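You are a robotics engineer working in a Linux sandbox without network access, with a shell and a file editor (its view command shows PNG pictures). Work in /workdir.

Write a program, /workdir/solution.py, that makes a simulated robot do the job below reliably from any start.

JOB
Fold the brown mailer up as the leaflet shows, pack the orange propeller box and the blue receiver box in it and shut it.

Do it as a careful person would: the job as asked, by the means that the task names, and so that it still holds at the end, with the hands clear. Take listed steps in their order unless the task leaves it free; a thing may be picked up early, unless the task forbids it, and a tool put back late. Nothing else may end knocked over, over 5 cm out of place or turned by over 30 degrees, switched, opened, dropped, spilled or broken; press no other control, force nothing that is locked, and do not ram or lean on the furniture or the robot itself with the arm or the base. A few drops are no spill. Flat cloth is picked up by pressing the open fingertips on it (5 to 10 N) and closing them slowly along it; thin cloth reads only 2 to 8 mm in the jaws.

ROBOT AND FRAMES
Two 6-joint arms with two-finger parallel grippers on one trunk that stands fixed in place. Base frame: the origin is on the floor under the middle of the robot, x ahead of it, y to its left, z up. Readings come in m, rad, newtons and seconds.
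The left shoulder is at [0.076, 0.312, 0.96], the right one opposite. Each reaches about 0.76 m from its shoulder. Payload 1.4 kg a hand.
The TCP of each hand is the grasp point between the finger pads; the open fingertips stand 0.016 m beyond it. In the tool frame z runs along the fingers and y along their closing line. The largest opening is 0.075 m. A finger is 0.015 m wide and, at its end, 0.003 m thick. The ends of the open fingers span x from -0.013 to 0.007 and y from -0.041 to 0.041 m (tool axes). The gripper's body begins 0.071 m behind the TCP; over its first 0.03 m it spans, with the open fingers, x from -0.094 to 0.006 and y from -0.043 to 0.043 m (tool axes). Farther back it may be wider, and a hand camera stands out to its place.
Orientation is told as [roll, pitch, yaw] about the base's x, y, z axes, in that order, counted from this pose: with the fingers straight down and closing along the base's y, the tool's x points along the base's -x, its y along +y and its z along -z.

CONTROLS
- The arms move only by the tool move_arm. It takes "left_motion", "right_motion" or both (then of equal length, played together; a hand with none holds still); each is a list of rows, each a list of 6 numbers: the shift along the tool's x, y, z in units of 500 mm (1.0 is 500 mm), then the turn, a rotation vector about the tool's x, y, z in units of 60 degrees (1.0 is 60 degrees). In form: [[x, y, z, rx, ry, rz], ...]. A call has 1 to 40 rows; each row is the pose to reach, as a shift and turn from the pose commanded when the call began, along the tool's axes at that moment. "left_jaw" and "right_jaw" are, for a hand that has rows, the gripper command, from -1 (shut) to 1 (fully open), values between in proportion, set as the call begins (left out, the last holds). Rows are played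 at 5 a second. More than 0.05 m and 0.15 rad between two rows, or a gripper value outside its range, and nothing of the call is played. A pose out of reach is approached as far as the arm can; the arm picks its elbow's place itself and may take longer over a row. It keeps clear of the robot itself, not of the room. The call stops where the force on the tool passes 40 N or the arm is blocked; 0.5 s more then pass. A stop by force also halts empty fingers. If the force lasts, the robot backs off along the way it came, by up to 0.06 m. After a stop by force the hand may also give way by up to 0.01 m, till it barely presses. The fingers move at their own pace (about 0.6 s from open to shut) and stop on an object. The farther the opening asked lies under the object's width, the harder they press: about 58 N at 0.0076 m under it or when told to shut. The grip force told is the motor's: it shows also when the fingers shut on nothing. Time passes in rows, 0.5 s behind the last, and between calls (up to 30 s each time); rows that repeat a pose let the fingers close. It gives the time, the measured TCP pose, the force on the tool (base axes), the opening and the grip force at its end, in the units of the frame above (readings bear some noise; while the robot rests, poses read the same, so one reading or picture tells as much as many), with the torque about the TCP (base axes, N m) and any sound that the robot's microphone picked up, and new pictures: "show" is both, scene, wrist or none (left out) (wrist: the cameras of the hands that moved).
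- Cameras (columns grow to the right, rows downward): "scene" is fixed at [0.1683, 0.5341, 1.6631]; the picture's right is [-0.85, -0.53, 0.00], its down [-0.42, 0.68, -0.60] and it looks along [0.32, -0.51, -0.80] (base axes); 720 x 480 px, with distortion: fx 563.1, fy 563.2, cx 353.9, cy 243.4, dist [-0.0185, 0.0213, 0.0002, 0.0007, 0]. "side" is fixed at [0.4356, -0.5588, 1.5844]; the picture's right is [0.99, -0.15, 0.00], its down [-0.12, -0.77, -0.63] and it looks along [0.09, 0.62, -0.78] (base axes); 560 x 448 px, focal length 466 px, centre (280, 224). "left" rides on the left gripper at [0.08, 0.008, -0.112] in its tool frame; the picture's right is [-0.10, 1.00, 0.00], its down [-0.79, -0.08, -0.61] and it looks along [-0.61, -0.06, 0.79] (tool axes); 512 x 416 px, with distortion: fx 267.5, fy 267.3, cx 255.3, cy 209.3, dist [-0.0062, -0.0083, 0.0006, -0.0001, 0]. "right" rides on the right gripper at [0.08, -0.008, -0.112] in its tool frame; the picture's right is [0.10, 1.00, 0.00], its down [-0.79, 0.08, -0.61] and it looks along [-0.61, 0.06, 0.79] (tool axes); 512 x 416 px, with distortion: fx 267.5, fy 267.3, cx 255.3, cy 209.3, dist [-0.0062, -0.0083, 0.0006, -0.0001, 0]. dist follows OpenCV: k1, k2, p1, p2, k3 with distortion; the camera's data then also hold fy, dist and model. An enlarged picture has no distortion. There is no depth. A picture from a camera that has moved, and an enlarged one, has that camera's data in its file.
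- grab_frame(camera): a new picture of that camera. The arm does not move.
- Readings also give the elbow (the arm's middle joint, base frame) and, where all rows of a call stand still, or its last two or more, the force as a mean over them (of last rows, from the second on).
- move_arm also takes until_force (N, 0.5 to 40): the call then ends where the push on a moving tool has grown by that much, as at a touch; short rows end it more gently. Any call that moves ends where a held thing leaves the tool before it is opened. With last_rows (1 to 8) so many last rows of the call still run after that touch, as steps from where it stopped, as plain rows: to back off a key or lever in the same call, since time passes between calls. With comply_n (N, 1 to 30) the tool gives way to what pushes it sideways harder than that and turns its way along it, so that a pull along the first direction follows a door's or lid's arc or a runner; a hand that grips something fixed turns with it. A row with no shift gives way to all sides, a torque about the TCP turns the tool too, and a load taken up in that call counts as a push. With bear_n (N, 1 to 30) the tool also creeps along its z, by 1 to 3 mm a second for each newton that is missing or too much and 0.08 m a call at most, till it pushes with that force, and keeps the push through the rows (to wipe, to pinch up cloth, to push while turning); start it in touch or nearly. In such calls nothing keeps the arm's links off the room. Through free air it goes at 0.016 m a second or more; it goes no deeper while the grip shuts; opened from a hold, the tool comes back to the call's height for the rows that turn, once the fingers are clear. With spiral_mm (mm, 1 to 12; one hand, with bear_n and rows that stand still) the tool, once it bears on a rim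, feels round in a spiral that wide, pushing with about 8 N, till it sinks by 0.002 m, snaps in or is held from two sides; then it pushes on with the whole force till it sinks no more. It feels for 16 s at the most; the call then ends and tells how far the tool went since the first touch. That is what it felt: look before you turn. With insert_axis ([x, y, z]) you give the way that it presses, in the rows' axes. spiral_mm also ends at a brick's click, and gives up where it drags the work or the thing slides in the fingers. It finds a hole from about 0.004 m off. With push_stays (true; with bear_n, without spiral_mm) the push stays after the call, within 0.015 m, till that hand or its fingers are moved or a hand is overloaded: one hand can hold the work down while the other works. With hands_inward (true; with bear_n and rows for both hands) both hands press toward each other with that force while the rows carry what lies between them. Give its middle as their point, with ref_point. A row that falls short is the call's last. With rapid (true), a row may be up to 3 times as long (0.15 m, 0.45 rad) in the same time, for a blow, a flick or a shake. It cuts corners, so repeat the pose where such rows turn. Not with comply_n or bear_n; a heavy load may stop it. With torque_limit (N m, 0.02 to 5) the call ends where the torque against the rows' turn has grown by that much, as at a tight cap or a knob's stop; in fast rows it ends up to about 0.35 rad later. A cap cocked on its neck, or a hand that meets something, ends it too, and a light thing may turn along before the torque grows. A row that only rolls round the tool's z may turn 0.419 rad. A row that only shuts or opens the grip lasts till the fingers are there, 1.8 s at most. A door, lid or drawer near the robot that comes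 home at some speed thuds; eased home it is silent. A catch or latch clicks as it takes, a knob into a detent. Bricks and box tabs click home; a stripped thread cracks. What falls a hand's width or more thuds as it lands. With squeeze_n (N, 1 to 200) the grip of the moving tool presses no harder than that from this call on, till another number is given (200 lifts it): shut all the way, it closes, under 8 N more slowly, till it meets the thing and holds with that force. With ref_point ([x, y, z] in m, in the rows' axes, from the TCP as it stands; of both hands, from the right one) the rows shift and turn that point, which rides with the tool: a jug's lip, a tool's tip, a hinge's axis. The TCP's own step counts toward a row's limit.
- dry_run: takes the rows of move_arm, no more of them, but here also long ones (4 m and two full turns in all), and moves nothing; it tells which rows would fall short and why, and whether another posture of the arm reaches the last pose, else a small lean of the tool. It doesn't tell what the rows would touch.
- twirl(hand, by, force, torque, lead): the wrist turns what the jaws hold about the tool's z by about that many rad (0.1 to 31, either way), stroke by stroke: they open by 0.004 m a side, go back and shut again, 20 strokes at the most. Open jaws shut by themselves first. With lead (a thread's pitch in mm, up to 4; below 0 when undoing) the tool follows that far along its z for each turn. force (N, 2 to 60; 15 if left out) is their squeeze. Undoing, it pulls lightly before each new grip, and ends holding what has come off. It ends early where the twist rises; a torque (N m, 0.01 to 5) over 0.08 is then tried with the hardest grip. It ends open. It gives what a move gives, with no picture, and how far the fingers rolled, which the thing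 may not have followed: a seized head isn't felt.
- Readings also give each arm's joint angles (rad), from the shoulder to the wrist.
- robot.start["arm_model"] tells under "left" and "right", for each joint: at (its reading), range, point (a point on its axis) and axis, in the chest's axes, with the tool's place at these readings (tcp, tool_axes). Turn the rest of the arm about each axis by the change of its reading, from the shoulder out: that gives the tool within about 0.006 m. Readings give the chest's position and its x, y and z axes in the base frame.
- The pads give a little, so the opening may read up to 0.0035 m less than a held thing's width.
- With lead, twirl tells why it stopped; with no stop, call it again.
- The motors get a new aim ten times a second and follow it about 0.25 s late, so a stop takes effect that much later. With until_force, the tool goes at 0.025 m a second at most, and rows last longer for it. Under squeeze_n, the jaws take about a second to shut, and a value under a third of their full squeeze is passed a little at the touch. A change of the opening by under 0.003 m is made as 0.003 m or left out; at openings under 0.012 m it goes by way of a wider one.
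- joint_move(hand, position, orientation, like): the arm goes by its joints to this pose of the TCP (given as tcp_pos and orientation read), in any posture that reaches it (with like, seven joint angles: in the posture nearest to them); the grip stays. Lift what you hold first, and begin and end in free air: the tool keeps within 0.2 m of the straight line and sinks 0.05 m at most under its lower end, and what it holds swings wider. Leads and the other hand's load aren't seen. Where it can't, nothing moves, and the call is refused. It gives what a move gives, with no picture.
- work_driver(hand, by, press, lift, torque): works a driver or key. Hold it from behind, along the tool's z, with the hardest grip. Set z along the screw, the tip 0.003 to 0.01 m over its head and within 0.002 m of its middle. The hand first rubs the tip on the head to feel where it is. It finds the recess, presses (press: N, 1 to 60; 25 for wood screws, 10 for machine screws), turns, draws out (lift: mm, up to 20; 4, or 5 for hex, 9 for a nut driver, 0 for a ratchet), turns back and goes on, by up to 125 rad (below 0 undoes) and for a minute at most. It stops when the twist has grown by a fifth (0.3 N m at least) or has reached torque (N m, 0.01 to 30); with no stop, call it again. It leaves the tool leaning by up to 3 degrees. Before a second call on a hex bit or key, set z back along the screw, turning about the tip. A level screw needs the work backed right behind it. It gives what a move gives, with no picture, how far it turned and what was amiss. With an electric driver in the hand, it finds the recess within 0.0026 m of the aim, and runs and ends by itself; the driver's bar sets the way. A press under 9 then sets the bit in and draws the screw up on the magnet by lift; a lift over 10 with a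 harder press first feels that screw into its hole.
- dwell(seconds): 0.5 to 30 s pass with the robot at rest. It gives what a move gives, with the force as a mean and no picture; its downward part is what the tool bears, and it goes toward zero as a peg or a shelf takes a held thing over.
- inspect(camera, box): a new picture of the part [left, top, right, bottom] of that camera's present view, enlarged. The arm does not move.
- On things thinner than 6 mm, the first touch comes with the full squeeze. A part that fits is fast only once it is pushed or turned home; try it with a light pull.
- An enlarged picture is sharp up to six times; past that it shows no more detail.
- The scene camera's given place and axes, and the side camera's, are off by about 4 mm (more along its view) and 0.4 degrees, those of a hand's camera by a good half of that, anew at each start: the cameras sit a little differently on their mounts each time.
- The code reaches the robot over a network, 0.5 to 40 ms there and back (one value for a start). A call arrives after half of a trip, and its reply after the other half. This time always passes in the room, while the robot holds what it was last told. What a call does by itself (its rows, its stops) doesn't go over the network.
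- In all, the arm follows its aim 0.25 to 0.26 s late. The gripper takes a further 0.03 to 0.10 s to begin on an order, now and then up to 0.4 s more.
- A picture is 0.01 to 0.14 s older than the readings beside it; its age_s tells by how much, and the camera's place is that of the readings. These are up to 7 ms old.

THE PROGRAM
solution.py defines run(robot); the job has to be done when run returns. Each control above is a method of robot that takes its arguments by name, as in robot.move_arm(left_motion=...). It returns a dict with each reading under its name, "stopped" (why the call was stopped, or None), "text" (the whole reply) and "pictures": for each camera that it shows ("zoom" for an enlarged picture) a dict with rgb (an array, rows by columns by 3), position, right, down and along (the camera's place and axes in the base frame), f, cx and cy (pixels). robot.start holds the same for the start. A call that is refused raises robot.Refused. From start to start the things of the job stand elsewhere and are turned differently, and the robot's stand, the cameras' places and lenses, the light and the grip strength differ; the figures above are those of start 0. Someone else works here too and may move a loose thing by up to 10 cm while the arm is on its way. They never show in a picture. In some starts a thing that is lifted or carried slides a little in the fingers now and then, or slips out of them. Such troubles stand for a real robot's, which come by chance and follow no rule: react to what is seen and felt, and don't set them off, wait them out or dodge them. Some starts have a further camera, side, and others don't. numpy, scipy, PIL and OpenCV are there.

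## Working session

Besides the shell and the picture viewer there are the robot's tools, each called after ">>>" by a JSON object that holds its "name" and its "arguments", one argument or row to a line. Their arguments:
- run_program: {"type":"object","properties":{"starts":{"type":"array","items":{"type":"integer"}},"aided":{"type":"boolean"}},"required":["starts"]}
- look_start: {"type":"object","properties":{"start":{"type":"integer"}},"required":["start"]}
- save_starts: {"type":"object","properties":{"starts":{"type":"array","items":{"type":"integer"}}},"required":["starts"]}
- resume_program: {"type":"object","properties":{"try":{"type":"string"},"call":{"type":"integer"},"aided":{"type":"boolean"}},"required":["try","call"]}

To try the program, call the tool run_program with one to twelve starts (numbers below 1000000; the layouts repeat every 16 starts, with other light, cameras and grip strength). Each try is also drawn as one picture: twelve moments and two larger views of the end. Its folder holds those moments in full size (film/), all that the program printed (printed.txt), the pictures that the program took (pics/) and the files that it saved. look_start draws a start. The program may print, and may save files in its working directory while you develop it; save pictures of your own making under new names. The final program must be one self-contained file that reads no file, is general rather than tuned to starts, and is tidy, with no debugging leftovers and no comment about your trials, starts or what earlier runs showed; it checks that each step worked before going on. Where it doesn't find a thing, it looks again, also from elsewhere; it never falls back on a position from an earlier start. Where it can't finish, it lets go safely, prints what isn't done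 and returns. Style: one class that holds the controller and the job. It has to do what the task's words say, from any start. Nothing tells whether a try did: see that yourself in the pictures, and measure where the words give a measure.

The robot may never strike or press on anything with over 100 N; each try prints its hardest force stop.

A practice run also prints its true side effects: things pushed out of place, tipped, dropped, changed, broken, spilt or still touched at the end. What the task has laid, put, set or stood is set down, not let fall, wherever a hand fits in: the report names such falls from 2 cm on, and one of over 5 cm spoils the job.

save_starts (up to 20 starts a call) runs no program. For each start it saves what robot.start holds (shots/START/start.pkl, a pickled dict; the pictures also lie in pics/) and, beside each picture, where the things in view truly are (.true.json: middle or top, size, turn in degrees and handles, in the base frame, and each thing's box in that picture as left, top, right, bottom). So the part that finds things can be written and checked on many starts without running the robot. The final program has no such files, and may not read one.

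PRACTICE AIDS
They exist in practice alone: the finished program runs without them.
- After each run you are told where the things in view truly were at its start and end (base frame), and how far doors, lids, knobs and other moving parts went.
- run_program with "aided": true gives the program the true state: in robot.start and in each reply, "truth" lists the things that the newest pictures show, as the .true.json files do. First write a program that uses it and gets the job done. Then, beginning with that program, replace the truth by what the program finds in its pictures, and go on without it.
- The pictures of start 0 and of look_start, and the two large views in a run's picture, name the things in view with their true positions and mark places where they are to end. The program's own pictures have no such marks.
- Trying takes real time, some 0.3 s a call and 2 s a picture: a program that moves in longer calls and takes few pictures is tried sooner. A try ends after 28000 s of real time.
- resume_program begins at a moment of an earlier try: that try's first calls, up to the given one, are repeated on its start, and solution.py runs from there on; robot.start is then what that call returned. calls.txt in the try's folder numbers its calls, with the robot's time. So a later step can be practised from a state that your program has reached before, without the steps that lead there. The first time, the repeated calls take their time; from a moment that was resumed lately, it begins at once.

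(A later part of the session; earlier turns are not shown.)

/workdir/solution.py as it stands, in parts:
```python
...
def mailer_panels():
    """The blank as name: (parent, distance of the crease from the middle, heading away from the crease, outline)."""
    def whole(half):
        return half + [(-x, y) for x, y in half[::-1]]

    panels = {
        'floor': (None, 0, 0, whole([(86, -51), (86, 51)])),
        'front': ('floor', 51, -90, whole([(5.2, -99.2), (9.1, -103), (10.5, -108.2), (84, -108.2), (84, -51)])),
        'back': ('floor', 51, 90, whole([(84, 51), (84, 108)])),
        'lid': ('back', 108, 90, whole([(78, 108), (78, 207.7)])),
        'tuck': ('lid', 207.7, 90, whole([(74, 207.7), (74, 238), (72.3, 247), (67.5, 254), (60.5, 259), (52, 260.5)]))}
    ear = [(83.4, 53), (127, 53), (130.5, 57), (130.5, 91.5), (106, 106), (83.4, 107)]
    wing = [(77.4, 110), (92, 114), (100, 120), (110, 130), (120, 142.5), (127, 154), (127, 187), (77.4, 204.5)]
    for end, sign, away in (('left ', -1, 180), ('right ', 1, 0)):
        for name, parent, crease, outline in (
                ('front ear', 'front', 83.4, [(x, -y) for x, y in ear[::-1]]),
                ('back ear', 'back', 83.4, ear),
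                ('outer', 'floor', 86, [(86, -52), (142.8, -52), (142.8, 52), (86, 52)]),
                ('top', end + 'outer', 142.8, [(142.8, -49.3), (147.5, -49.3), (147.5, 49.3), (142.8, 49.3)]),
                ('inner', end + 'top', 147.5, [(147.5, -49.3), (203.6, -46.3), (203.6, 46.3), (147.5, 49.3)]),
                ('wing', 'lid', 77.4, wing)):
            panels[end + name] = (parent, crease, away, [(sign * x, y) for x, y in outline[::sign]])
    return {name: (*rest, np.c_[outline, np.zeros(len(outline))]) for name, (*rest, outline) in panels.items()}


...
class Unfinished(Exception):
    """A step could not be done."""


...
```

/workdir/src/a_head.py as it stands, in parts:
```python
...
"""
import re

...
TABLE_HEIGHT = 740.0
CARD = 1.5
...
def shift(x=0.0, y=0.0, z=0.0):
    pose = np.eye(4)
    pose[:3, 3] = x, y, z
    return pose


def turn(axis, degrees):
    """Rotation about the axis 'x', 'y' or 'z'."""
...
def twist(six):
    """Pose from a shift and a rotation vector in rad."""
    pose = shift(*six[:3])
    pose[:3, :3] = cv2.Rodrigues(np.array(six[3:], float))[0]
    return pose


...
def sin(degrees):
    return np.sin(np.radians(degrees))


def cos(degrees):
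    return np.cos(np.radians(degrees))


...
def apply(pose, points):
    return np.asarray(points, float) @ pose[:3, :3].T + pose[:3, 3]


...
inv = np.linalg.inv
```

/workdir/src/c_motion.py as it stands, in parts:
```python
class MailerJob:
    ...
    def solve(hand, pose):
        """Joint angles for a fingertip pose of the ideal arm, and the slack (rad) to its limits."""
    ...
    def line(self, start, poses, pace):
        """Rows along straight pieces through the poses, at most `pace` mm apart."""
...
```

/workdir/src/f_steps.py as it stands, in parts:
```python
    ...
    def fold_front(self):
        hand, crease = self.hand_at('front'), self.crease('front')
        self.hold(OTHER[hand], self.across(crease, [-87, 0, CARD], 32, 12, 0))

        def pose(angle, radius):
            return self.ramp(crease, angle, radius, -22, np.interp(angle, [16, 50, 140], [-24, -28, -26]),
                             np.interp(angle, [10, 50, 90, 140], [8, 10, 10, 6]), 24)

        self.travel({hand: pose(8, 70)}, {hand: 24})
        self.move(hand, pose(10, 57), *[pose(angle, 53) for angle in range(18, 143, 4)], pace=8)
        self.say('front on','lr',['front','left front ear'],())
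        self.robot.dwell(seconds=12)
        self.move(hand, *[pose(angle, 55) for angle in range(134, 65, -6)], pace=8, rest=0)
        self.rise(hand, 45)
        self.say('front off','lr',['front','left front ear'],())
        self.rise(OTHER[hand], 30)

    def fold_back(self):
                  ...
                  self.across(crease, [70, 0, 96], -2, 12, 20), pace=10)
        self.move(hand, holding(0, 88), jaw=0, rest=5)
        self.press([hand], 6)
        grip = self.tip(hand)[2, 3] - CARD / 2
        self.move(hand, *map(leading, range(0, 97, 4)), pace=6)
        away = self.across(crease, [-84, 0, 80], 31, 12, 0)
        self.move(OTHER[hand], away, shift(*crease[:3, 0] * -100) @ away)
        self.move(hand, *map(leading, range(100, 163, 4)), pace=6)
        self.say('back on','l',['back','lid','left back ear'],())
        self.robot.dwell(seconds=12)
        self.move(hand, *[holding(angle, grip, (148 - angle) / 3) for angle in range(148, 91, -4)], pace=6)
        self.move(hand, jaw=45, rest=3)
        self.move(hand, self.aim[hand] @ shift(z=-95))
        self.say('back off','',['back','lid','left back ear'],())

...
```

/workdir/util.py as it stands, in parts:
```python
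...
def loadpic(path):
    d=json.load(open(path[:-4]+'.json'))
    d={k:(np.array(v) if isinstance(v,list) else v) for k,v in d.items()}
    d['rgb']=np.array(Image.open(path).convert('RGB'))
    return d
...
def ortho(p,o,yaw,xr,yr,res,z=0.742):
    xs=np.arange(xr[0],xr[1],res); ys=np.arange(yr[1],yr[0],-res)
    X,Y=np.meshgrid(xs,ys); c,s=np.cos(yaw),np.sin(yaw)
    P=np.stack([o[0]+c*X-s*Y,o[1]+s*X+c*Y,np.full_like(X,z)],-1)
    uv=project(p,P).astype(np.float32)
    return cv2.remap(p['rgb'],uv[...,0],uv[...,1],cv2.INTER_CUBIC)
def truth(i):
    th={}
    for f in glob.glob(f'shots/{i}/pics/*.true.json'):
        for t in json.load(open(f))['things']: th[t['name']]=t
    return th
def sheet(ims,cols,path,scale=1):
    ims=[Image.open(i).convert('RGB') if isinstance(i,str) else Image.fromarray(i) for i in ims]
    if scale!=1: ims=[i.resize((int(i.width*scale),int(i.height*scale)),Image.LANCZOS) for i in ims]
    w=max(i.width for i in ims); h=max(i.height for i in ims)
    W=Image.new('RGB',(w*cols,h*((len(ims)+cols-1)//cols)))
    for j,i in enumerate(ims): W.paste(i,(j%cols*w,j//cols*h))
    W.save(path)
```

View /workdir/v/a.png

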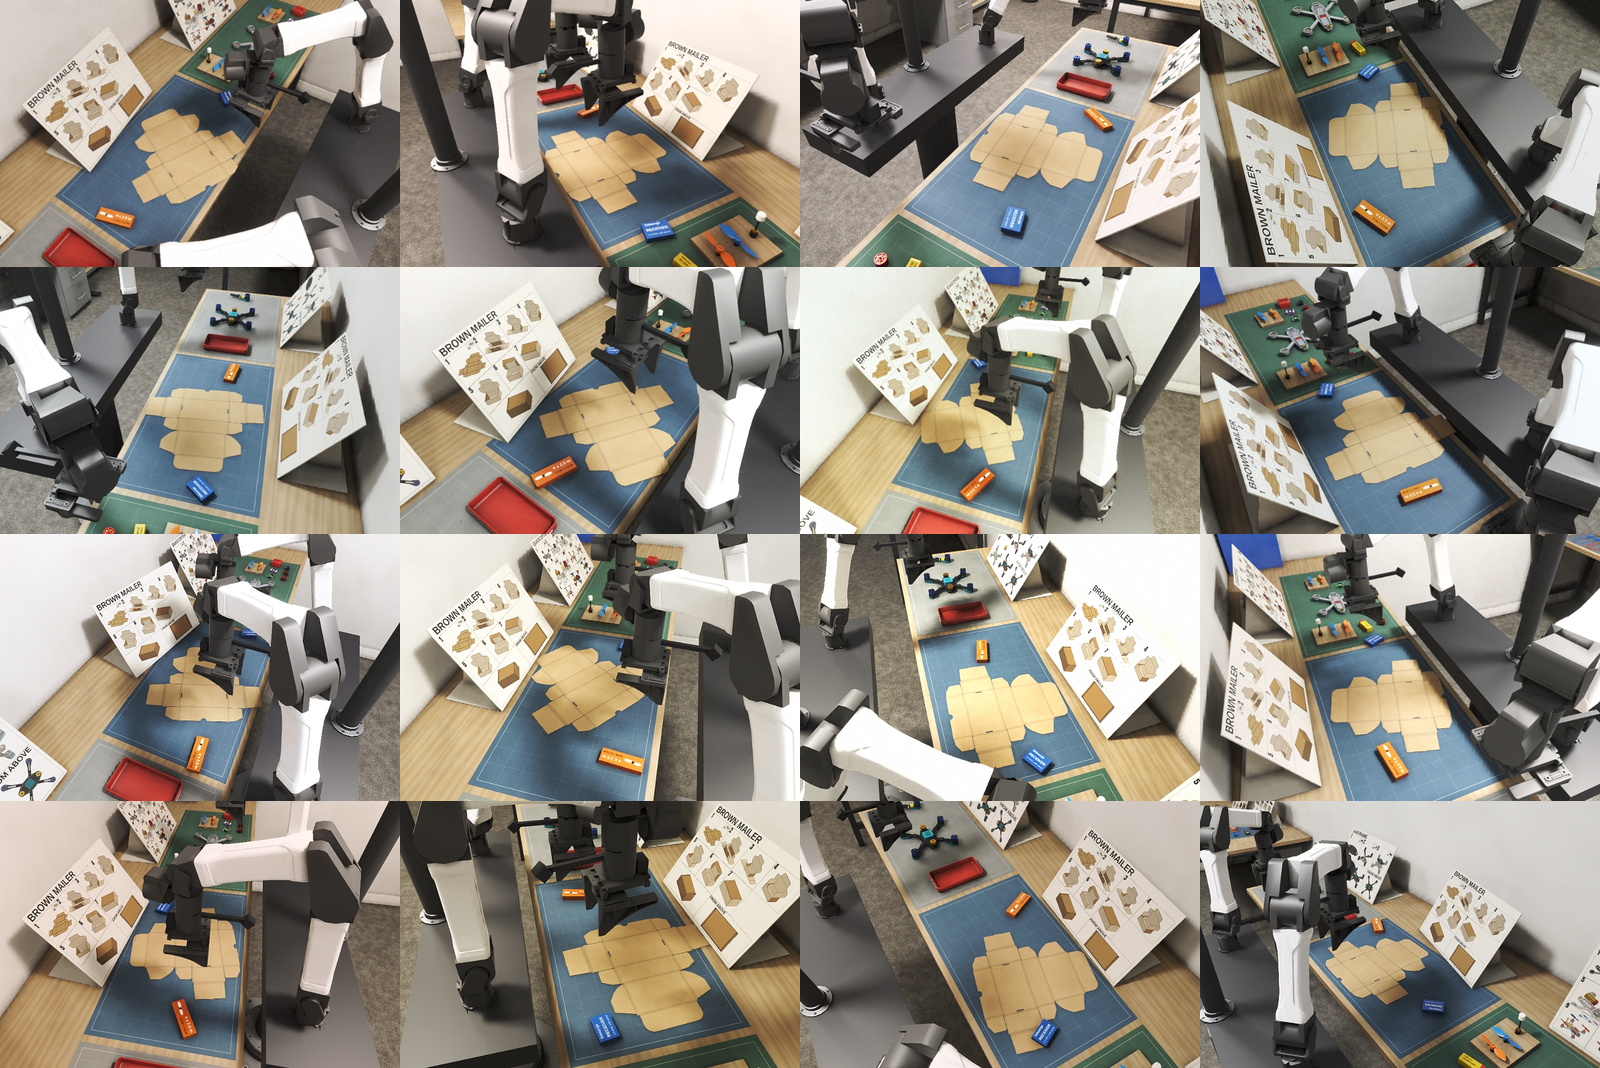

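View /workdir/v/b.png

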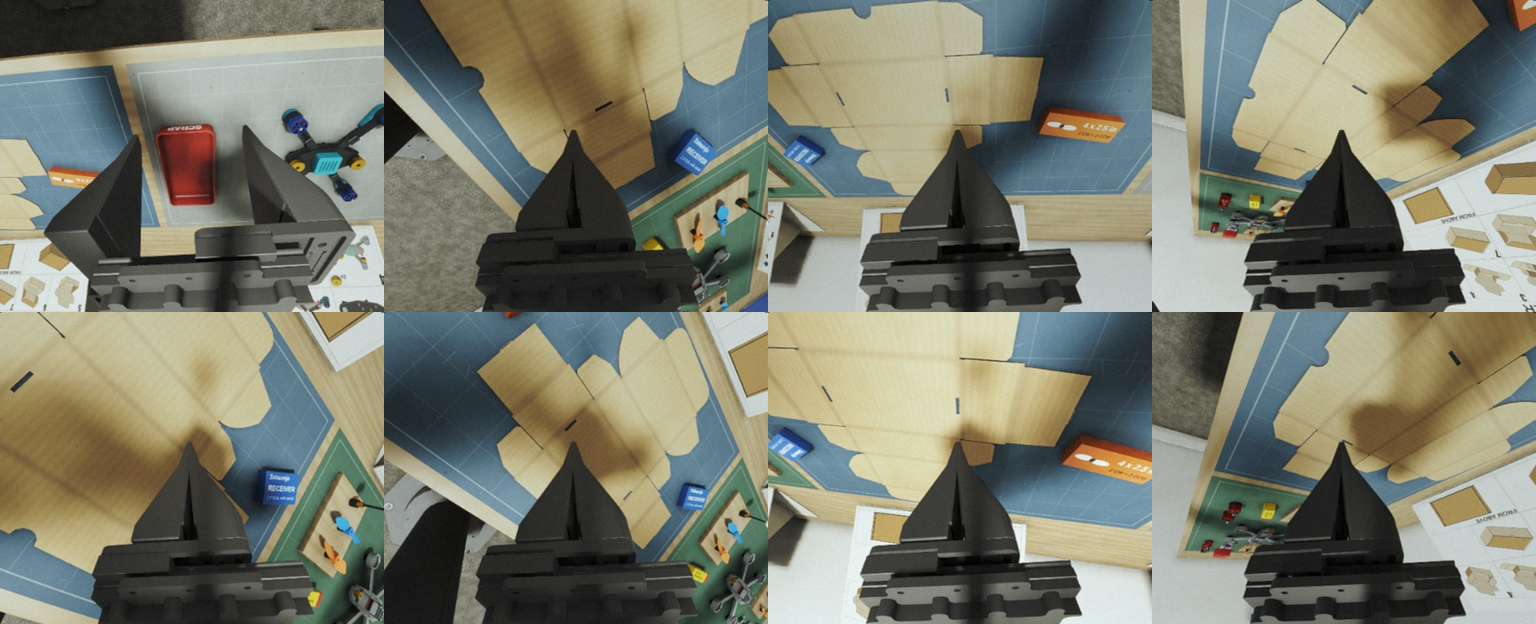

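```bash
cd /workdir; cat runs/064*/pics/538_zoom.json; echo; cat shots/2/pics/000_scene.json; echo; python - <<'E'
from util import *
np.set_printoptions(precision=2,suppress=True,linewidth=220)
def ch(c):
    l=np.log(c.astype(float)+12); return np.stack([l[...,0]-l[...,2],l[...,1]-(l[...,0]+l[...,2])/2,l.mean(-1)],-1)
R={}
for i in range(16):
    T=truth(i)
    for cam in('scene','side','left','right'):
        p=loadpic(f'shots/{i}/pics/000_{cam}.png'); seen={t['name']:t for t in json.load(open(f'shots/{i}/pics/000_{cam}.true.json'))['things']}
        for n,k,z,h in(('card','brown mailer',.7415,(.07,.04)),('orange','orange propeller box',.757,(.05,.016)),('blue','blue receiver box',.757,(.03,.02))):
            if k in seen:
                t=seen[k]; o=ortho(p,t['centre'],np.radians(t['yaw']),(-h[0],h[0]),(-h[1],h[1]),.002,z).reshape(-1,3); o=o[o.sum(1)>30]
                if len(o)>200: R.setdefault(n,[]).append(np.median(ch(o),0))
        c=ch(p['rgb']); m=(c[...,0]<-.3)&(abs(c[...,1])<.17)
        if m.sum()>5000: R.setdefault('mat',[]).append(np.median(c[m],0))
        m=(c[...,1]>.2)&(c[...,0]<.1)
        if m.sum()>3000: R.setdefault('green',[]).append(np.median(c[m],0))
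        m=(c[...,2]>5.3)&(abs(c[...,0])<.25)
        if m.sum()>3000: R.setdefault('white',[]).append(np.median(c[m],0))
        if cam in('left','right'): R.setdefault('hand',[]).append(np.median(c[350:400,200:320].reshape(-1,3),0))
for n,v in R.items():
    v=np.array(v); print(n,len(v),*[np.percentile(v[:,k],[0,10,50,90,100]) for k in range(3)])
ims=[]
for i in (0,2,10,15):
    for cam in('left','right'):
        ims.append(cv2.resize(loadpic(f'shots/{i}/pics/000_{cam}.png')['rgb'][150:240,140:370],None,fx=3,fy=3,interpolation=cv2.INTER_CUBIC))
sheet(ims,2,'v/a.png')
E
```

```text
{"position": [0.7463, -0.7655, 1.4258], "right": [0.8595, 0.5111, 0.0], "down": [0.3255, -0.5474, -0.7709], "along": [-0.394, 0.6627, -0.6369], "f": 1774.3, "cx": 200.4, "cy": 277.9, "age_s": 0.036}
{"position": [0.7463, -0.7655, 1.4258], "right": [0.8595, 0.5111, 0.0], "down": [0.3255, -0.5474, -0.7709], "along": [-0.394, 0.6627, -0.6369], "f": 596.7, "cx": 353.9, "cy": 243.4, "fy": 596.8, "dist": [-0.0185, 0.0213, 0.0002, 0.0007, 0], "model": "radial", "age_s": 0.049}
card 55 [0.15 0.26 0.39 0.52 0.7 ] [0.   0.06 0.08 0.11 0.16] [3.96 4.94 5.24 5.38 5.45]
orange 53 [-0.42 -0.05  0.99  1.31  1.61] [-0.03 -0.01  0.06  0.21  0.27] [3.98 4.38 4.89 5.09 5.57]
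blue 53 [-1.09 -0.88 -0.64  0.04  0.35] [-0.09 -0.05  0.    0.03  0.05] [3.81 4.06 4.67 5.04 5.57]
mat 60 [-0.82 -0.44 -0.38 -0.33 -0.31] [-0.07  0.02  0.04  0.06  0.07] [4.4  4.59 4.73 4.94 5.09]
green 42 [-0.28 -0.16 -0.1  -0.03  0.07] [0.21 0.22 0.24 0.26 0.27] [4.39 4.46 4.58 4.78 4.82]
white 63 [-0.1   0.01  0.05  0.1   0.19] [-0.01  0.    0.01  0.03  0.05] [5.33 5.38 5.44 5.53 5.58]
hand 32 [-0.04  0.01  0.06  0.15  0.21] [-0.03 -0.01  0.01  0.03  0.04] [3.78 3.88 4.27 4.43 4.52]
```

View /workdir/v/a.png

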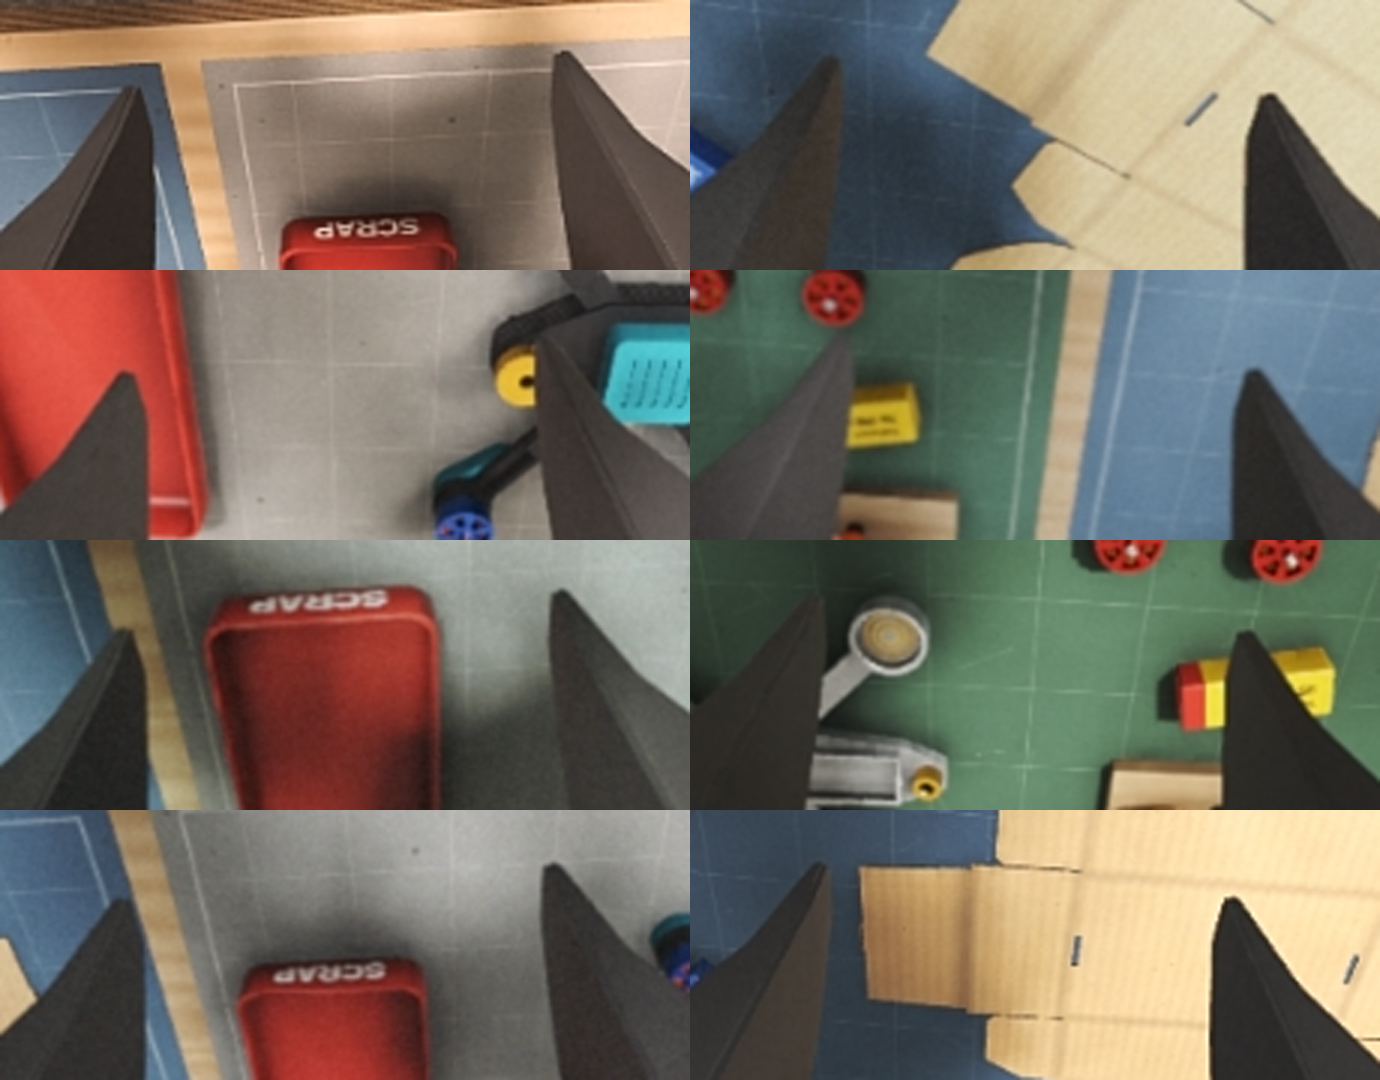

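```bash
cd /workdir; cp -r src old/src_064; cat > src/b_card.py <<'E'
def mailer_panels():
    """The blank as name: (parent, distance of the crease from the middle, heading away from the crease, outline)."""
    def whole(half):
        return half + [(-x, y) for x, y in half[::-1]]

    panels = {
        'floor': (None, 0, 0, whole([(86, -51), (86, 51)])),
        'front': ('floor', 51, -90, whole([(5.2, -99.2), (9.1, -103), (10.5, -108.2), (84, -108.2), (84, -51)])),
        'back': ('floor', 51, 90, whole([(84, 51), (84, 108)])),
        'lid': ('back', 108, 90, whole([(78, 108), (78, 207.7)])),
        'tuck': ('lid', 207.7, 90, whole([(74, 207.7), (74, 238), (72.3, 247), (67.5, 254), (60.5, 259), (52, 260.5)]))}
    ear = [(83.4, 53), (127, 53), (130.5, 57), (130.5, 91.5), (106, 106), (83.4, 107)]
    wing = [(77.4, 110), (92, 114), (100, 120), (110, 130), (120, 142.5), (127, 154), (127, 187), (77.4, 204.5)]
    for end, sign, away in (('left ', -1, 180), ('right ', 1, 0)):
        for name, parent, crease, outline in (
                ('front ear', 'front', 83.4, [(x, -y) for x, y in ear[::-1]]),
                ('back ear', 'back', 83.4, ear),
                ('outer', 'floor', 86, [(86, -52), (142.8, -52), (142.8, 52), (86, 52)]),
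                ('top', end + 'outer', 142.8, [(142.8, -49.3), (147.5, -49.3), (147.5, 49.3), (142.8, 49.3)]),
                ('inner', end + 'top', 147.5, [(147.5, -49.3), (203.6, -46.3), (203.6, 46.3), (147.5, 49.3)]),
                ('wing', 'lid', 77.4, wing)):
            panels[end + name] = (parent, crease, away, [(sign * x, y) for x, y in outline[::sign]])
    return panels


def box_panels(size):
    """A small box as a sheet of the same kind: its top, with four sides to be folded down."""
    x, y, height = size / [2, 2, 1] - CARD / 2
    panels = {'top': (None, 0, 0, [(x, -y), (x, y), (-x, y), (-x, -y)])}
    for away, near, half in ((0, x, y), (90, y, x), (180, x, y), (270, y, x)):
        side = [(near, -half, 0), (near + height, -half, 0), (near + height, half, 0), (near, half, 0)]
        panels[away] = ('top', near, away, apply(turn('z', away), side)[:, :2])
    return panels


def make_sheet(panels):
    """A foldable sheet: its creases, a map of its panels at 1 mm, and close-set points along their outlines."""
    creases = {name: turn('z', away) @ shift(distance) for name, (_, distance, away, _) in panels.items()}
    chart, rings, cut, hinged = np.full((600, 600), -1, np.int32), [], [], []
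    for number, (name, (parent, *_, corners)) in enumerate(panels.items()):
        corners = np.c_[corners, np.zeros(len(corners))]
        cv2.fillPoly(chart, [np.round(corners[:, :2] + 300).astype(np.int32)], number)
        ring = np.vstack([np.linspace(a, b, 1 + int(np.linalg.norm(b - a) / 7), endpoint=False)
                          for a, b in zip(corners, np.roll(corners, -1, 0))])
        middles = (ring + np.roll(ring, -1, 0)) / 2
        on = {other: np.abs(apply(inv(creases[other]), middles)[:, 0]) < 0.7
              for other in panels if panels[other][0] == name or parent and other == name}
        rings.append(ring)
        cut.append(~np.any(list(on.values()), 0))
        hinged.append(on.get(name, np.zeros(len(ring), bool)))
    rows = np.split(np.arange(sum(map(len, rings))), np.cumsum([len(ring) for ring in rings])[:-1])
    return SimpleNamespace(
        parents={name: panel[0] for name, panel in panels.items()}, creases={name: (c, inv(c)) for name, c in creases.items()},
        chart=chart, points=np.vstack(rings), rows=rows, following=np.concatenate([np.roll(row, -1) for row in rows]),
        panel=np.repeat(np.arange(len(rows)), [len(row) for row in rows]), cut=np.concatenate(cut), hinged=np.concatenate(hinged))


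BLANK = make_sheet(mailer_panels())
FLAT = dict.fromkeys(BLANK.parents, 0.0)
BOXES = {'orange': np.array([110.0, 38, 17]), 'blue': np.array([66.0, 46, 17])}
BOX_SHEETS = {name: make_sheet(box_panels(size)) for name, size in BOXES.items()}


def panel_frames(fold, sheet=BLANK):
    """For each panel, the pose that takes its middle plane from the flat sheet to its place at these fold angles."""
    frames = {}
    for name, parent in sheet.parents.items():
        crease, back = sheet.creases[name]
        frames[name] = frames[parent] @ crease @ turn('y', -fold[name]) @ back if parent else shift(z=CARD / 2)
    return frames


def make_view(picture):
    """A picture without distortion as logarithmic brightness and hues, with its lens and its camera's given pose."""
    focal, centre = np.array([picture['f'], picture.get('fy', picture['f'])]), np.array([picture['cx'], picture['cy']])
    lens = np.array([[focal[0], 0, centre[0]], [0, focal[1], centre[1]], [0, 0, 1]])
    maps = cv2.initUndistortRectifyMap(lens, np.array(picture.get('dist', [0.0] * 5), float), None, lens,
                                       picture['rgb'].shape[1::-1], cv2.CV_32FC1)
    rgb = cv2.remap(picture['rgb'].astype(np.float32), *maps, cv2.INTER_LINEAR, borderMode=cv2.BORDER_REPLICATE)
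    red, green, blue = np.log(cv2.GaussianBlur(rgb, (0, 0), 0.7) + 12).transpose(2, 0, 1)
    pose = shift(*np.array(picture['position']) * 1000 - [0, 0, TABLE_HEIGHT])
    pose[:3, :3] = Rotation.from_matrix(np.c_[picture['right'], picture['down'], picture['along']]).as_matrix()
    return SimpleNamespace(focal=focal, centre=centre, given=pose, pose=pose, free=np.ones(red.shape, np.float32),
                           light=(red + green + blue) / 3, warmth=red - blue - 0.05, green=green - (red + blue) / 2)


def project(view, points):
    local = (np.asarray(points, float) - view.pose[:3, 3]) @ view.pose[:3, :3]
    return local[..., :2] / np.maximum(local[..., 2:], 20) * view.focal + view.centre


def on_table(view, pixels, height=0.0):
    """Where the rays through the pixels meet a level plane."""
    rays = np.insert((pixels - view.centre) / view.focal, 2, 1, -1) @ view.pose[:3, :3].T
    return view.pose[:3, 3] + rays * (height - view.pose[2, 3]) / np.minimum(rays[..., 2:], -1e-3)


def sample(image, pixels):
    return cv2.remap(image, pixels.astype(np.float32).reshape(-1, pixels.shape[-2], 2), None, cv2.INTER_LINEAR).reshape(pixels.shape[:-1])


def draw(view, sheet, pose, fold):
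    """The outlines of a folded sheet in a view: their corners' pixels, and for the pieces between them the middle, the
    outward direction and a weight, which is zero where no edge would show."""
    frames = pose @ np.array(list(panel_frames(fold, sheet).values()))
    turns, places = frames[:, :3, :3], frames[:, :3, 3]
    eyes = np.einsum('fji,fj->fi', turns, view.pose[:3, 3] - places)
    facing = np.sign(eyes[:, 2])
    points = sheet.points + np.outer(facing[sheet.panel], [0, 0, CARD / 2])
    points = np.einsum('nij,nj->ni', turns[sheet.panel], points) + places[sheet.panel]
    local = ((points + points[sheet.following]) / 2 - places[:, None]) @ turns
    behind, pieces = np.nonzero(local[..., 2] * facing[:, None] < -CARD)
    eye, end = eyes[behind], local[behind, pieces]
    hits = np.clip(eye[:, :2] + (end - eye)[:, :2] * eye[:, 2:] / (eye - end)[:, 2:] + 300.5, 0, 599).astype(int)
    shown = sheet.cut | sheet.hinged & (np.abs([fold[name] for name in sheet.parents]) > 35)[sheet.panel]
    shown[pieces[sheet.chart[hits[:, 1], hits[:, 0]] == behind]] = False
    corners = project(view, points)
    way, middles = corners[sheet.following] - corners, (corners[sheet.following] + corners) / 2
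    length = np.hypot(*way.T) + 1e-6
    outward = way[:, ::-1] * [-1, 1] * (facing[sheet.panel] / length)[:, None]
    return corners, middles, outward, shown * np.minimum(length / 6, 1) * (sample(view.free, middles) > 0.99)


def track(views, sheet, shape, doubt):
    """Fit a sheet to the views. `shape` gives its pose and fold angles from values that are expected to lie within `doubt`
    of zero. Each view's `match` image tells how much a pixel speaks for the sheet (1) or against it (-1).
    Returns the values, their information matrix, and the share of the outline that was found."""
    def coarse_score(values):
        score = -0.3 * np.sum((values / doubt) ** 2)
        for view, (cover, edges) in zip(views, maps):
            corners, middles, outward, weight = draw(view, sheet, *shape(values))
            mask = np.zeros(cover.shape, np.uint8)
            for row in sheet.rows:
                cv2.fillPoly(mask, [np.clip(corners[row] * 4 - 6, -3e4, 3e4).astype(np.int32)], 1, shift=4)
            column, row = (np.round(middles[weight > 0]) // 2).astype(int).T
            slant = np.round(np.arctan2(*outward[weight > 0].T[::-1]) * 8 / np.pi).astype(int) % 8
            score += cover[mask > 0].sum() + weight[weight > 0] @ edges[slant, row, column]
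        return score

    def coarse_maps(view):
        slopes = np.array([[cv2.Sobel(image, -1, *order) / 4 for order in ((1, 0), (0, 1))] for image in (view.light, view.warmth)])
        across = np.array([np.linalg.norm(slopes[:, 0] * cos(slant) + slopes[:, 1] * sin(slant), axis=0) for slant in np.arange(8) * 22.5])
        edges = np.minimum(np.maximum(across - np.roll(across, 4, 0), 0) / 0.16, 1).astype(np.float32)
        edges = [cv2.GaussianBlur(cv2.dilate(edge, np.ones((3, 3))), (0, 0), 1.6)[::2, ::2] - 0.3 for edge in edges]
        return cv2.blur(view.match * view.free, (4, 4))[2::4, 2::4] / 6, np.array(edges)

    def find_edges(view, values, reach):
        _, middles, outward, weight = draw(view, sheet, *shape(values))
        steps = np.arange(-reach - 2.5, reach + 2.6, 0.5)
        lines = middles[:, None] + outward[:, None] * steps[:, None]
        light, warmth, match, free = (sample(image, lines) for image in (view.light, view.warmth, view.colour, view.free))
        strength = np.hypot(light[:, 7:-3] - light[:, 3:-7], warmth[:, 7:-3] - warmth[:, 3:-7])
        strength *= (match[:, :-10] > 0.25) * (free[:, 10:] > 0.99)
        steps = steps[5:-5]
        best = (np.minimum(strength, 0.3 + strength / 5) * np.exp(-0.5 * (steps / reach) ** 2)).argmax(1)
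        near = strength ** 4 * (np.abs(steps - steps[best, None]) < 1.6)
        offset = near @ steps / (near.sum(1) + 1e-12)
        return middles + outward * offset[:, None], outward, weight, np.clip((strength[np.arange(len(best)), best] - 0.05) / 0.15, 0, 1)

    def misses(values):
        return np.concatenate([((draw(view, sheet, *shape(values))[1] - pixels) * outward).sum(1)
                               for view, (pixels, outward, *_) in zip(views, found)])

    maps, values, units = [coarse_maps(view) for view in views], np.zeros(len(doubt)), np.eye(len(doubt))
    for span, count in ((2.5, 13), (1.2, 9), (0.5, 7), (0.2, 7)):
        for unit in units[span * doubt > 3.2]:
            values = max((values + unit * doubt * step for step in np.linspace(-span, span, count)), key=coarse_score)
    for reach in (9, 6, 4, 3, 2, 2):
        found = [find_edges(view, values, reach) for view in views]
        weight, strength = (np.concatenate([edges[k] for edges in found]) for k in (2, 3))
        miss = misses(values)
        slope = np.array([misses(values + 0.05 * unit) - miss for unit in units]).T / 0.05
        step = np.zeros(len(doubt))
        for _ in range(5):
            trust = weight * strength / (1 + ((miss + slope @ step) / (reach / 3)) ** 2) / 4
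            information = slope.T * trust @ slope + np.diag(doubt ** -2.0)
            step = -np.linalg.solve(information, slope.T @ (trust * miss) + values / doubt ** 2)
        values = values + step
    return values, information, 4 * trust.sum() / (weight.sum() + 10)


class Unfinished(Exception):
    """A step could not be done."""


E
sed -i 's/^import re$/import re\nfrom types import SimpleNamespace/; /map_coordinates/d' src/a_head.py
cat > vt.py <<'E'
exec(open('src/a_head.py').read()+open('src/b_card.py').read())
import pickle,glob,json,time
from util import loadpic,truth,sheet as csheet
np.set_printoptions(precision=1,suppress=True,linewidth=200)
def overlay(view,rgb,sheet,pose,fold,col=(255,0,0),s=2):
    im=cv2.resize(rgb,None,fx=s,fy=s) if rgb.shape[:2]==view.light.shape else rgb
    c,m,o,w=draw(view,sheet,pose,fold)
    for i in np.nonzero(w>0)[0]: cv2.line(im,*[tuple(((c[k]+.5)*s*16-8).astype(int).tolist()) for k in (i,sheet.following[i])],col,1,cv2.LINE_AA,4)
    return im
E
cat > t.py <<'E'
from vt import *
print(len(BLANK.points),BLANK.cut.sum(),BLANK.hinged.sum())
T=truth(10)['brown mailer']; M=shift(T['centre'][0]*1000,T['centre'][1]*1000)@turn('z',T['yaw']); ims=[]
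for f in sorted(glob.glob('runs/004*/pics/*left.png'))[1:13]:
    p=loadpic(f); v=make_view(p); v.colour=np.clip(v.warmth/.25,-1,1); v.free[300:]=0
    g=on_table(v,np.stack(np.meshgrid(np.arange(512.),np.arange(416.)),-1)); on=(g[...,0]>345)&(g[...,0]<700)&(abs(g[...,1]-20)<300)
    v.match=np.where(on,v.colour,np.minimum(v.colour,0)).astype(np.float32)
    k=np.array([1,1,1,.004,.004,.004])
    shape=lambda x:(v.pose@inv(twist(x*k))@inv(v.pose)@M,FLAT)
    t0=time.time(); x,I,q=track([v],BLANK,shape,np.array([10,10,10,14,14,14.])); print(f[-12:],x[:3],np.degrees(x[3:]*.004),round(q,2),np.sqrt(np.diag(inv(I))),round(time.time()-t0,2))
    ims.append(overlay(v,p['rgb'],BLANK,*shape(x),s=1))
csheet(ims,4,'v/a.png',.75)
E
ls -d runs/00[345]*; python t.py
```

```text
runs/003_start2
runs/004_start10
runs/004_start15
runs/004_start2
runs/005_start15
812 313 245
002_left.png [ 2.2 -0.3  4.3] [0.7 1.8 0.2] 0.61 [1.4 1.3 0.4 1.1 0.9 0.5] 0.2
003_left.png [-2.3 -8.   4.1] [ 1.9 -0.4 -0.7] 0.57 [2.7 2.  1.  1.9 2.4 0.7] 0.18
005_left.png [-3.9 -3.6  0. ] [ 0.9 -0.5 -0.7] 0.65 [1.  1.  0.7 1.  0.7 0.9] 0.16
006_left.png [1.2 0.1 2.8] [ 0.9  1.4 -0.1] 0.57 [1.7 1.5 0.8 1.2 1.1 0.6] 0.17
008_left.png [-0.3 -5.5  6. ] [ 1.9 -0.7 -0.2] 0.59 [3.1 2.2 1.  2.  2.5 0.7] 0.18
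009_left.png [ 0.1 -1.7 -1.2] [ 1.4  0.8 -0.7] 0.6 [0.9 1.1 0.4 0.9 0.7 0.6] 0.19
011_left.png [-3.  -6.3  2.5] [ 0.9 -0.5 -1.6] 0.62 [2.  1.5 0.5 1.6 1.6 0.8] 0.19
012_left.png [-4.8 -6.8  4.5] [ 1.  -1.2 -0.4] 0.66 [1.9 2.  1.1 2.  1.7 0.7] 0.19
014_left.png [ 0.8 -0.7 -0.6] [ 0.8  1.2 -1. ] 0.61 [0.9 1.4 0.5 1.2 0.8 0.8] 0.19
015_left.png [-3.8 -3.2  3.8] [ 1.  -1.  -0.7] 0.66 [1.6 1.3 0.9 1.  1.  0.7] 0.19
017_left.png [ 4.5 -4.3  6.9] [1.2 1.7 0.7] 0.56 [1.3 1.2 0.6 1.  0.9 0.5] 0.19
018_left.png [ 4.1 -1.   3.3] [ 0.7  1.5 -0.1] 0.59 [1.3 1.6 0.7 1.4 0.9 0.6] 0.19
```

View /workdir/v/a.png

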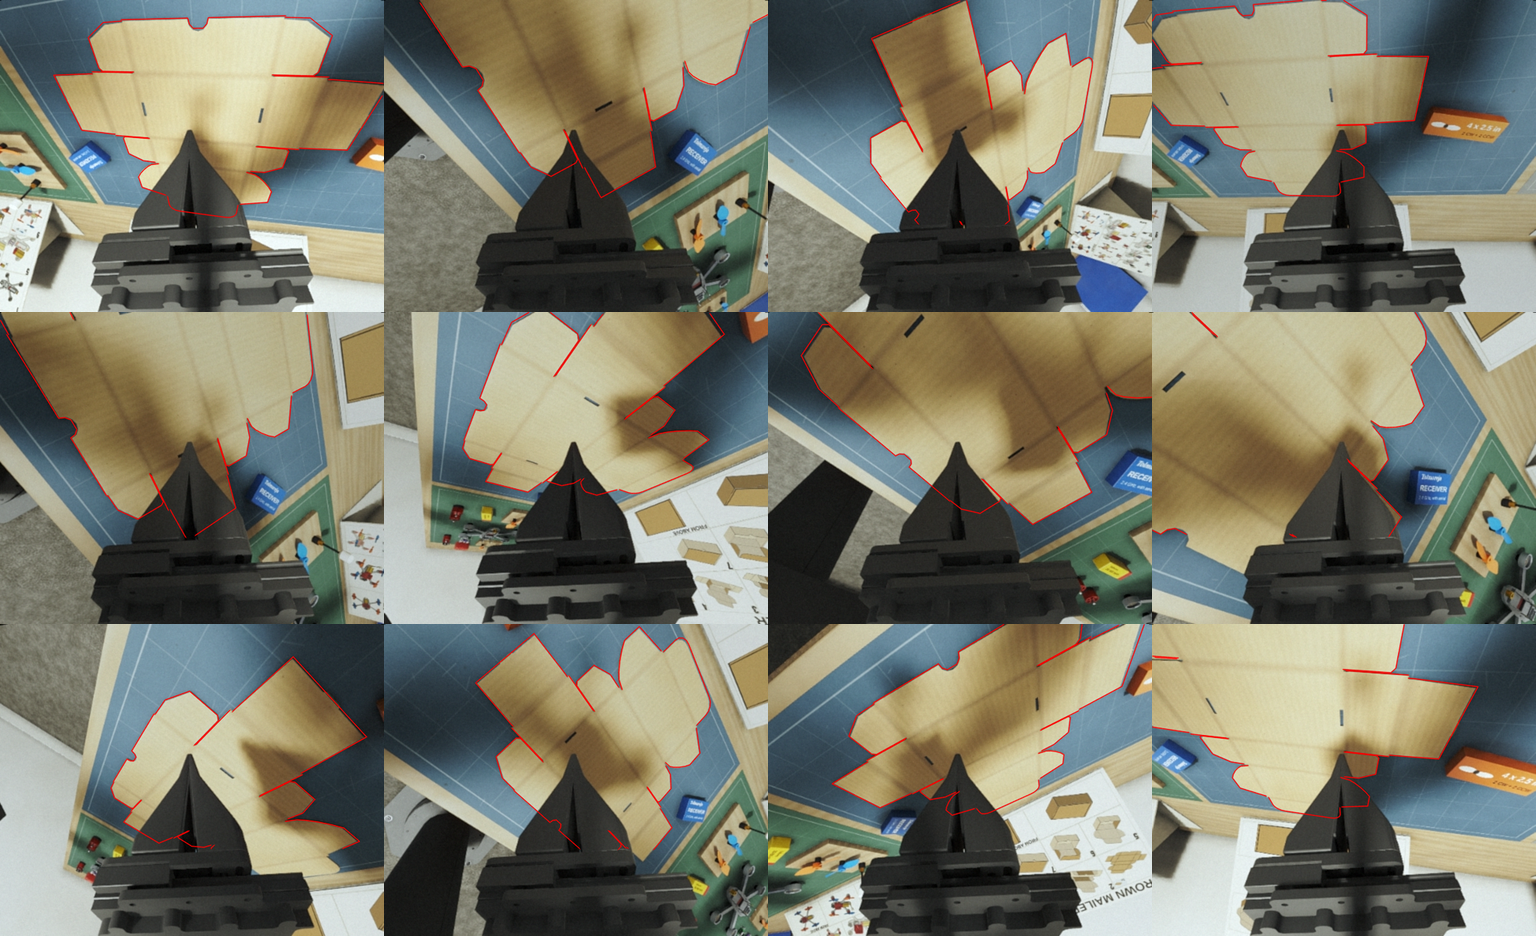

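```bash
cd /workdir; grep -n "SZ=" cal2.py | cut -c1-300; cat > t.py <<'E'
from vt import *
import matplotlib; 
E
cat > t.py <<'E'
from vt import *
ims=[];rows=[]
for i in range(16):
    T=truth(i); r=[]
    for cam in('scene','side','right','left'):
        p=loadpic(f'shots/{i}/pics/000_{cam}.png'); v=make_view(p); seen={t['name']:t for t in json.load(open(f'shots/{i}/pics/000_{cam}.true.json'))['things']}
        for n,k in(('b','blue receiver box'),('o','orange propeller box')):
            if k in seen and cam in('scene','side'):
                t=seen[k]; B=shift(t['centre'][0]*1000,t['centre'][1]*1000,17)@turn('z',t['yaw'])
                g=np.stack(np.meshgrid(np.arange(-70,70.),np.arange(-50,50.),0),-1)[:,:,0]; px=project(v,apply(B,g))
                w,gr,l=[sample(a,px) for a in(v.warmth,v.green,v.light)]; f=(-w/2-gr) if n=='b' else w
                h=BOXES['blue' if n=='b' else 'orange']/2; ins=(abs(g[...,0])<h[0]-6)&(abs(g[...,1])<h[1]-6); out=((abs(g[...,0])>h[0]+10)|(abs(g[...,1])>h[1]+20))&(w<-.15)
                r.append(f"{n} {np.percentile(f[ins],70):.2f}"+(f"/{np.percentile(f[out],50):.2f},{np.percentile(f[out],93):.2f}" if n=='b' and out.any() else f" rg {np.percentile((w/2-gr)[ins],70):.2f}"))
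                if n=='b': ims.append(cv2.remap(p['rgb'],px.astype(np.float32),None,1))
    print(i,*r,sep=' | ')
csheet(ims,10,'v/a.png')
E
python t.py
```

```text
18:SZ=dict(off=(6,.05),sag=(6,.01),gain=(6,.01),back=(6,.005),len=(5,.002),tp=(3,.01),tr=(3,.05),bp=(3,.01),br=(3,.03))
0 | b 0.50/0.13,0.16 | o 1.31 rg 0.50 | b 0.57/0.17,0.21 | o 0.93 rg 0.30
1 | b 0.46/0.20,0.24 | o 0.74 rg 0.38 | b 0.28/0.16,0.19 | o 1.27 rg 0.59
2 | b 0.36/0.18,0.19 | o 1.04 rg 0.35 | b 0.03/0.19,0.25 | o -0.10 rg -0.05
3 | b 0.40/-0.10,0.20 | o 1.27 rg 0.38 | b 0.45/0.10,0.21 | o 1.11 rg 0.39
4 | b 0.51/0.21,0.25 | o 1.19 rg 0.36 | b 0.47/0.23,0.24 | o 1.10 rg 0.38
5 | b 0.32 rg -0.07 | o 1.14 rg 0.59 | b 0.49/0.20,0.22 | o 1.42 rg 0.72
6 | b 0.36/0.11,0.30 | o 1.47 rg 0.62 | b 0.47/0.06,0.07 | o 0.96 rg 0.41
7 | b 0.47/0.20,0.36 | o 1.02 rg 0.29 | b 0.54/0.18,0.22 | o 1.37 rg 0.42
8 | b 0.46/0.18,0.26 | o 1.38 rg 0.47 | b 0.00/0.18,0.20 | o 1.26 rg 0.37
9 | b 0.01/0.16,0.17 | o 1.22 rg 0.34 | b 0.09/0.15,0.17 | o -0.02 rg -0.01
10 | b 0.44/0.15,0.16 | o 1.28 rg 0.31 | b 0.24/0.13,0.50 | o 1.03 rg 0.29
11 | b 0.36/-0.11,0.19 | o 1.11 rg 0.31 | b 0.34/-0.17,-0.15 | o -0.02 rg -0.05
12 | b 0.44/0.15,0.35 | o 1.64 rg 0.83 | b 0.54/0.14,0.15 | o 0.17 rg 0.09
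13 | b 0.53/0.11,0.12 | o 1.21 rg 0.41 | b 0.42/0.12,0.15 | o 1.39 rg 0.46
14 | b 0.56/0.18,0.19 | o 1.08 rg 0.42 | b 0.38/0.18,0.19 | o 1.04 rg 0.39
15 | b 0.47/0.17,0.19 | o 0.94 rg 0.38 | b 0.51/0.18,0.21 | o 1.24 rg 0.45
```

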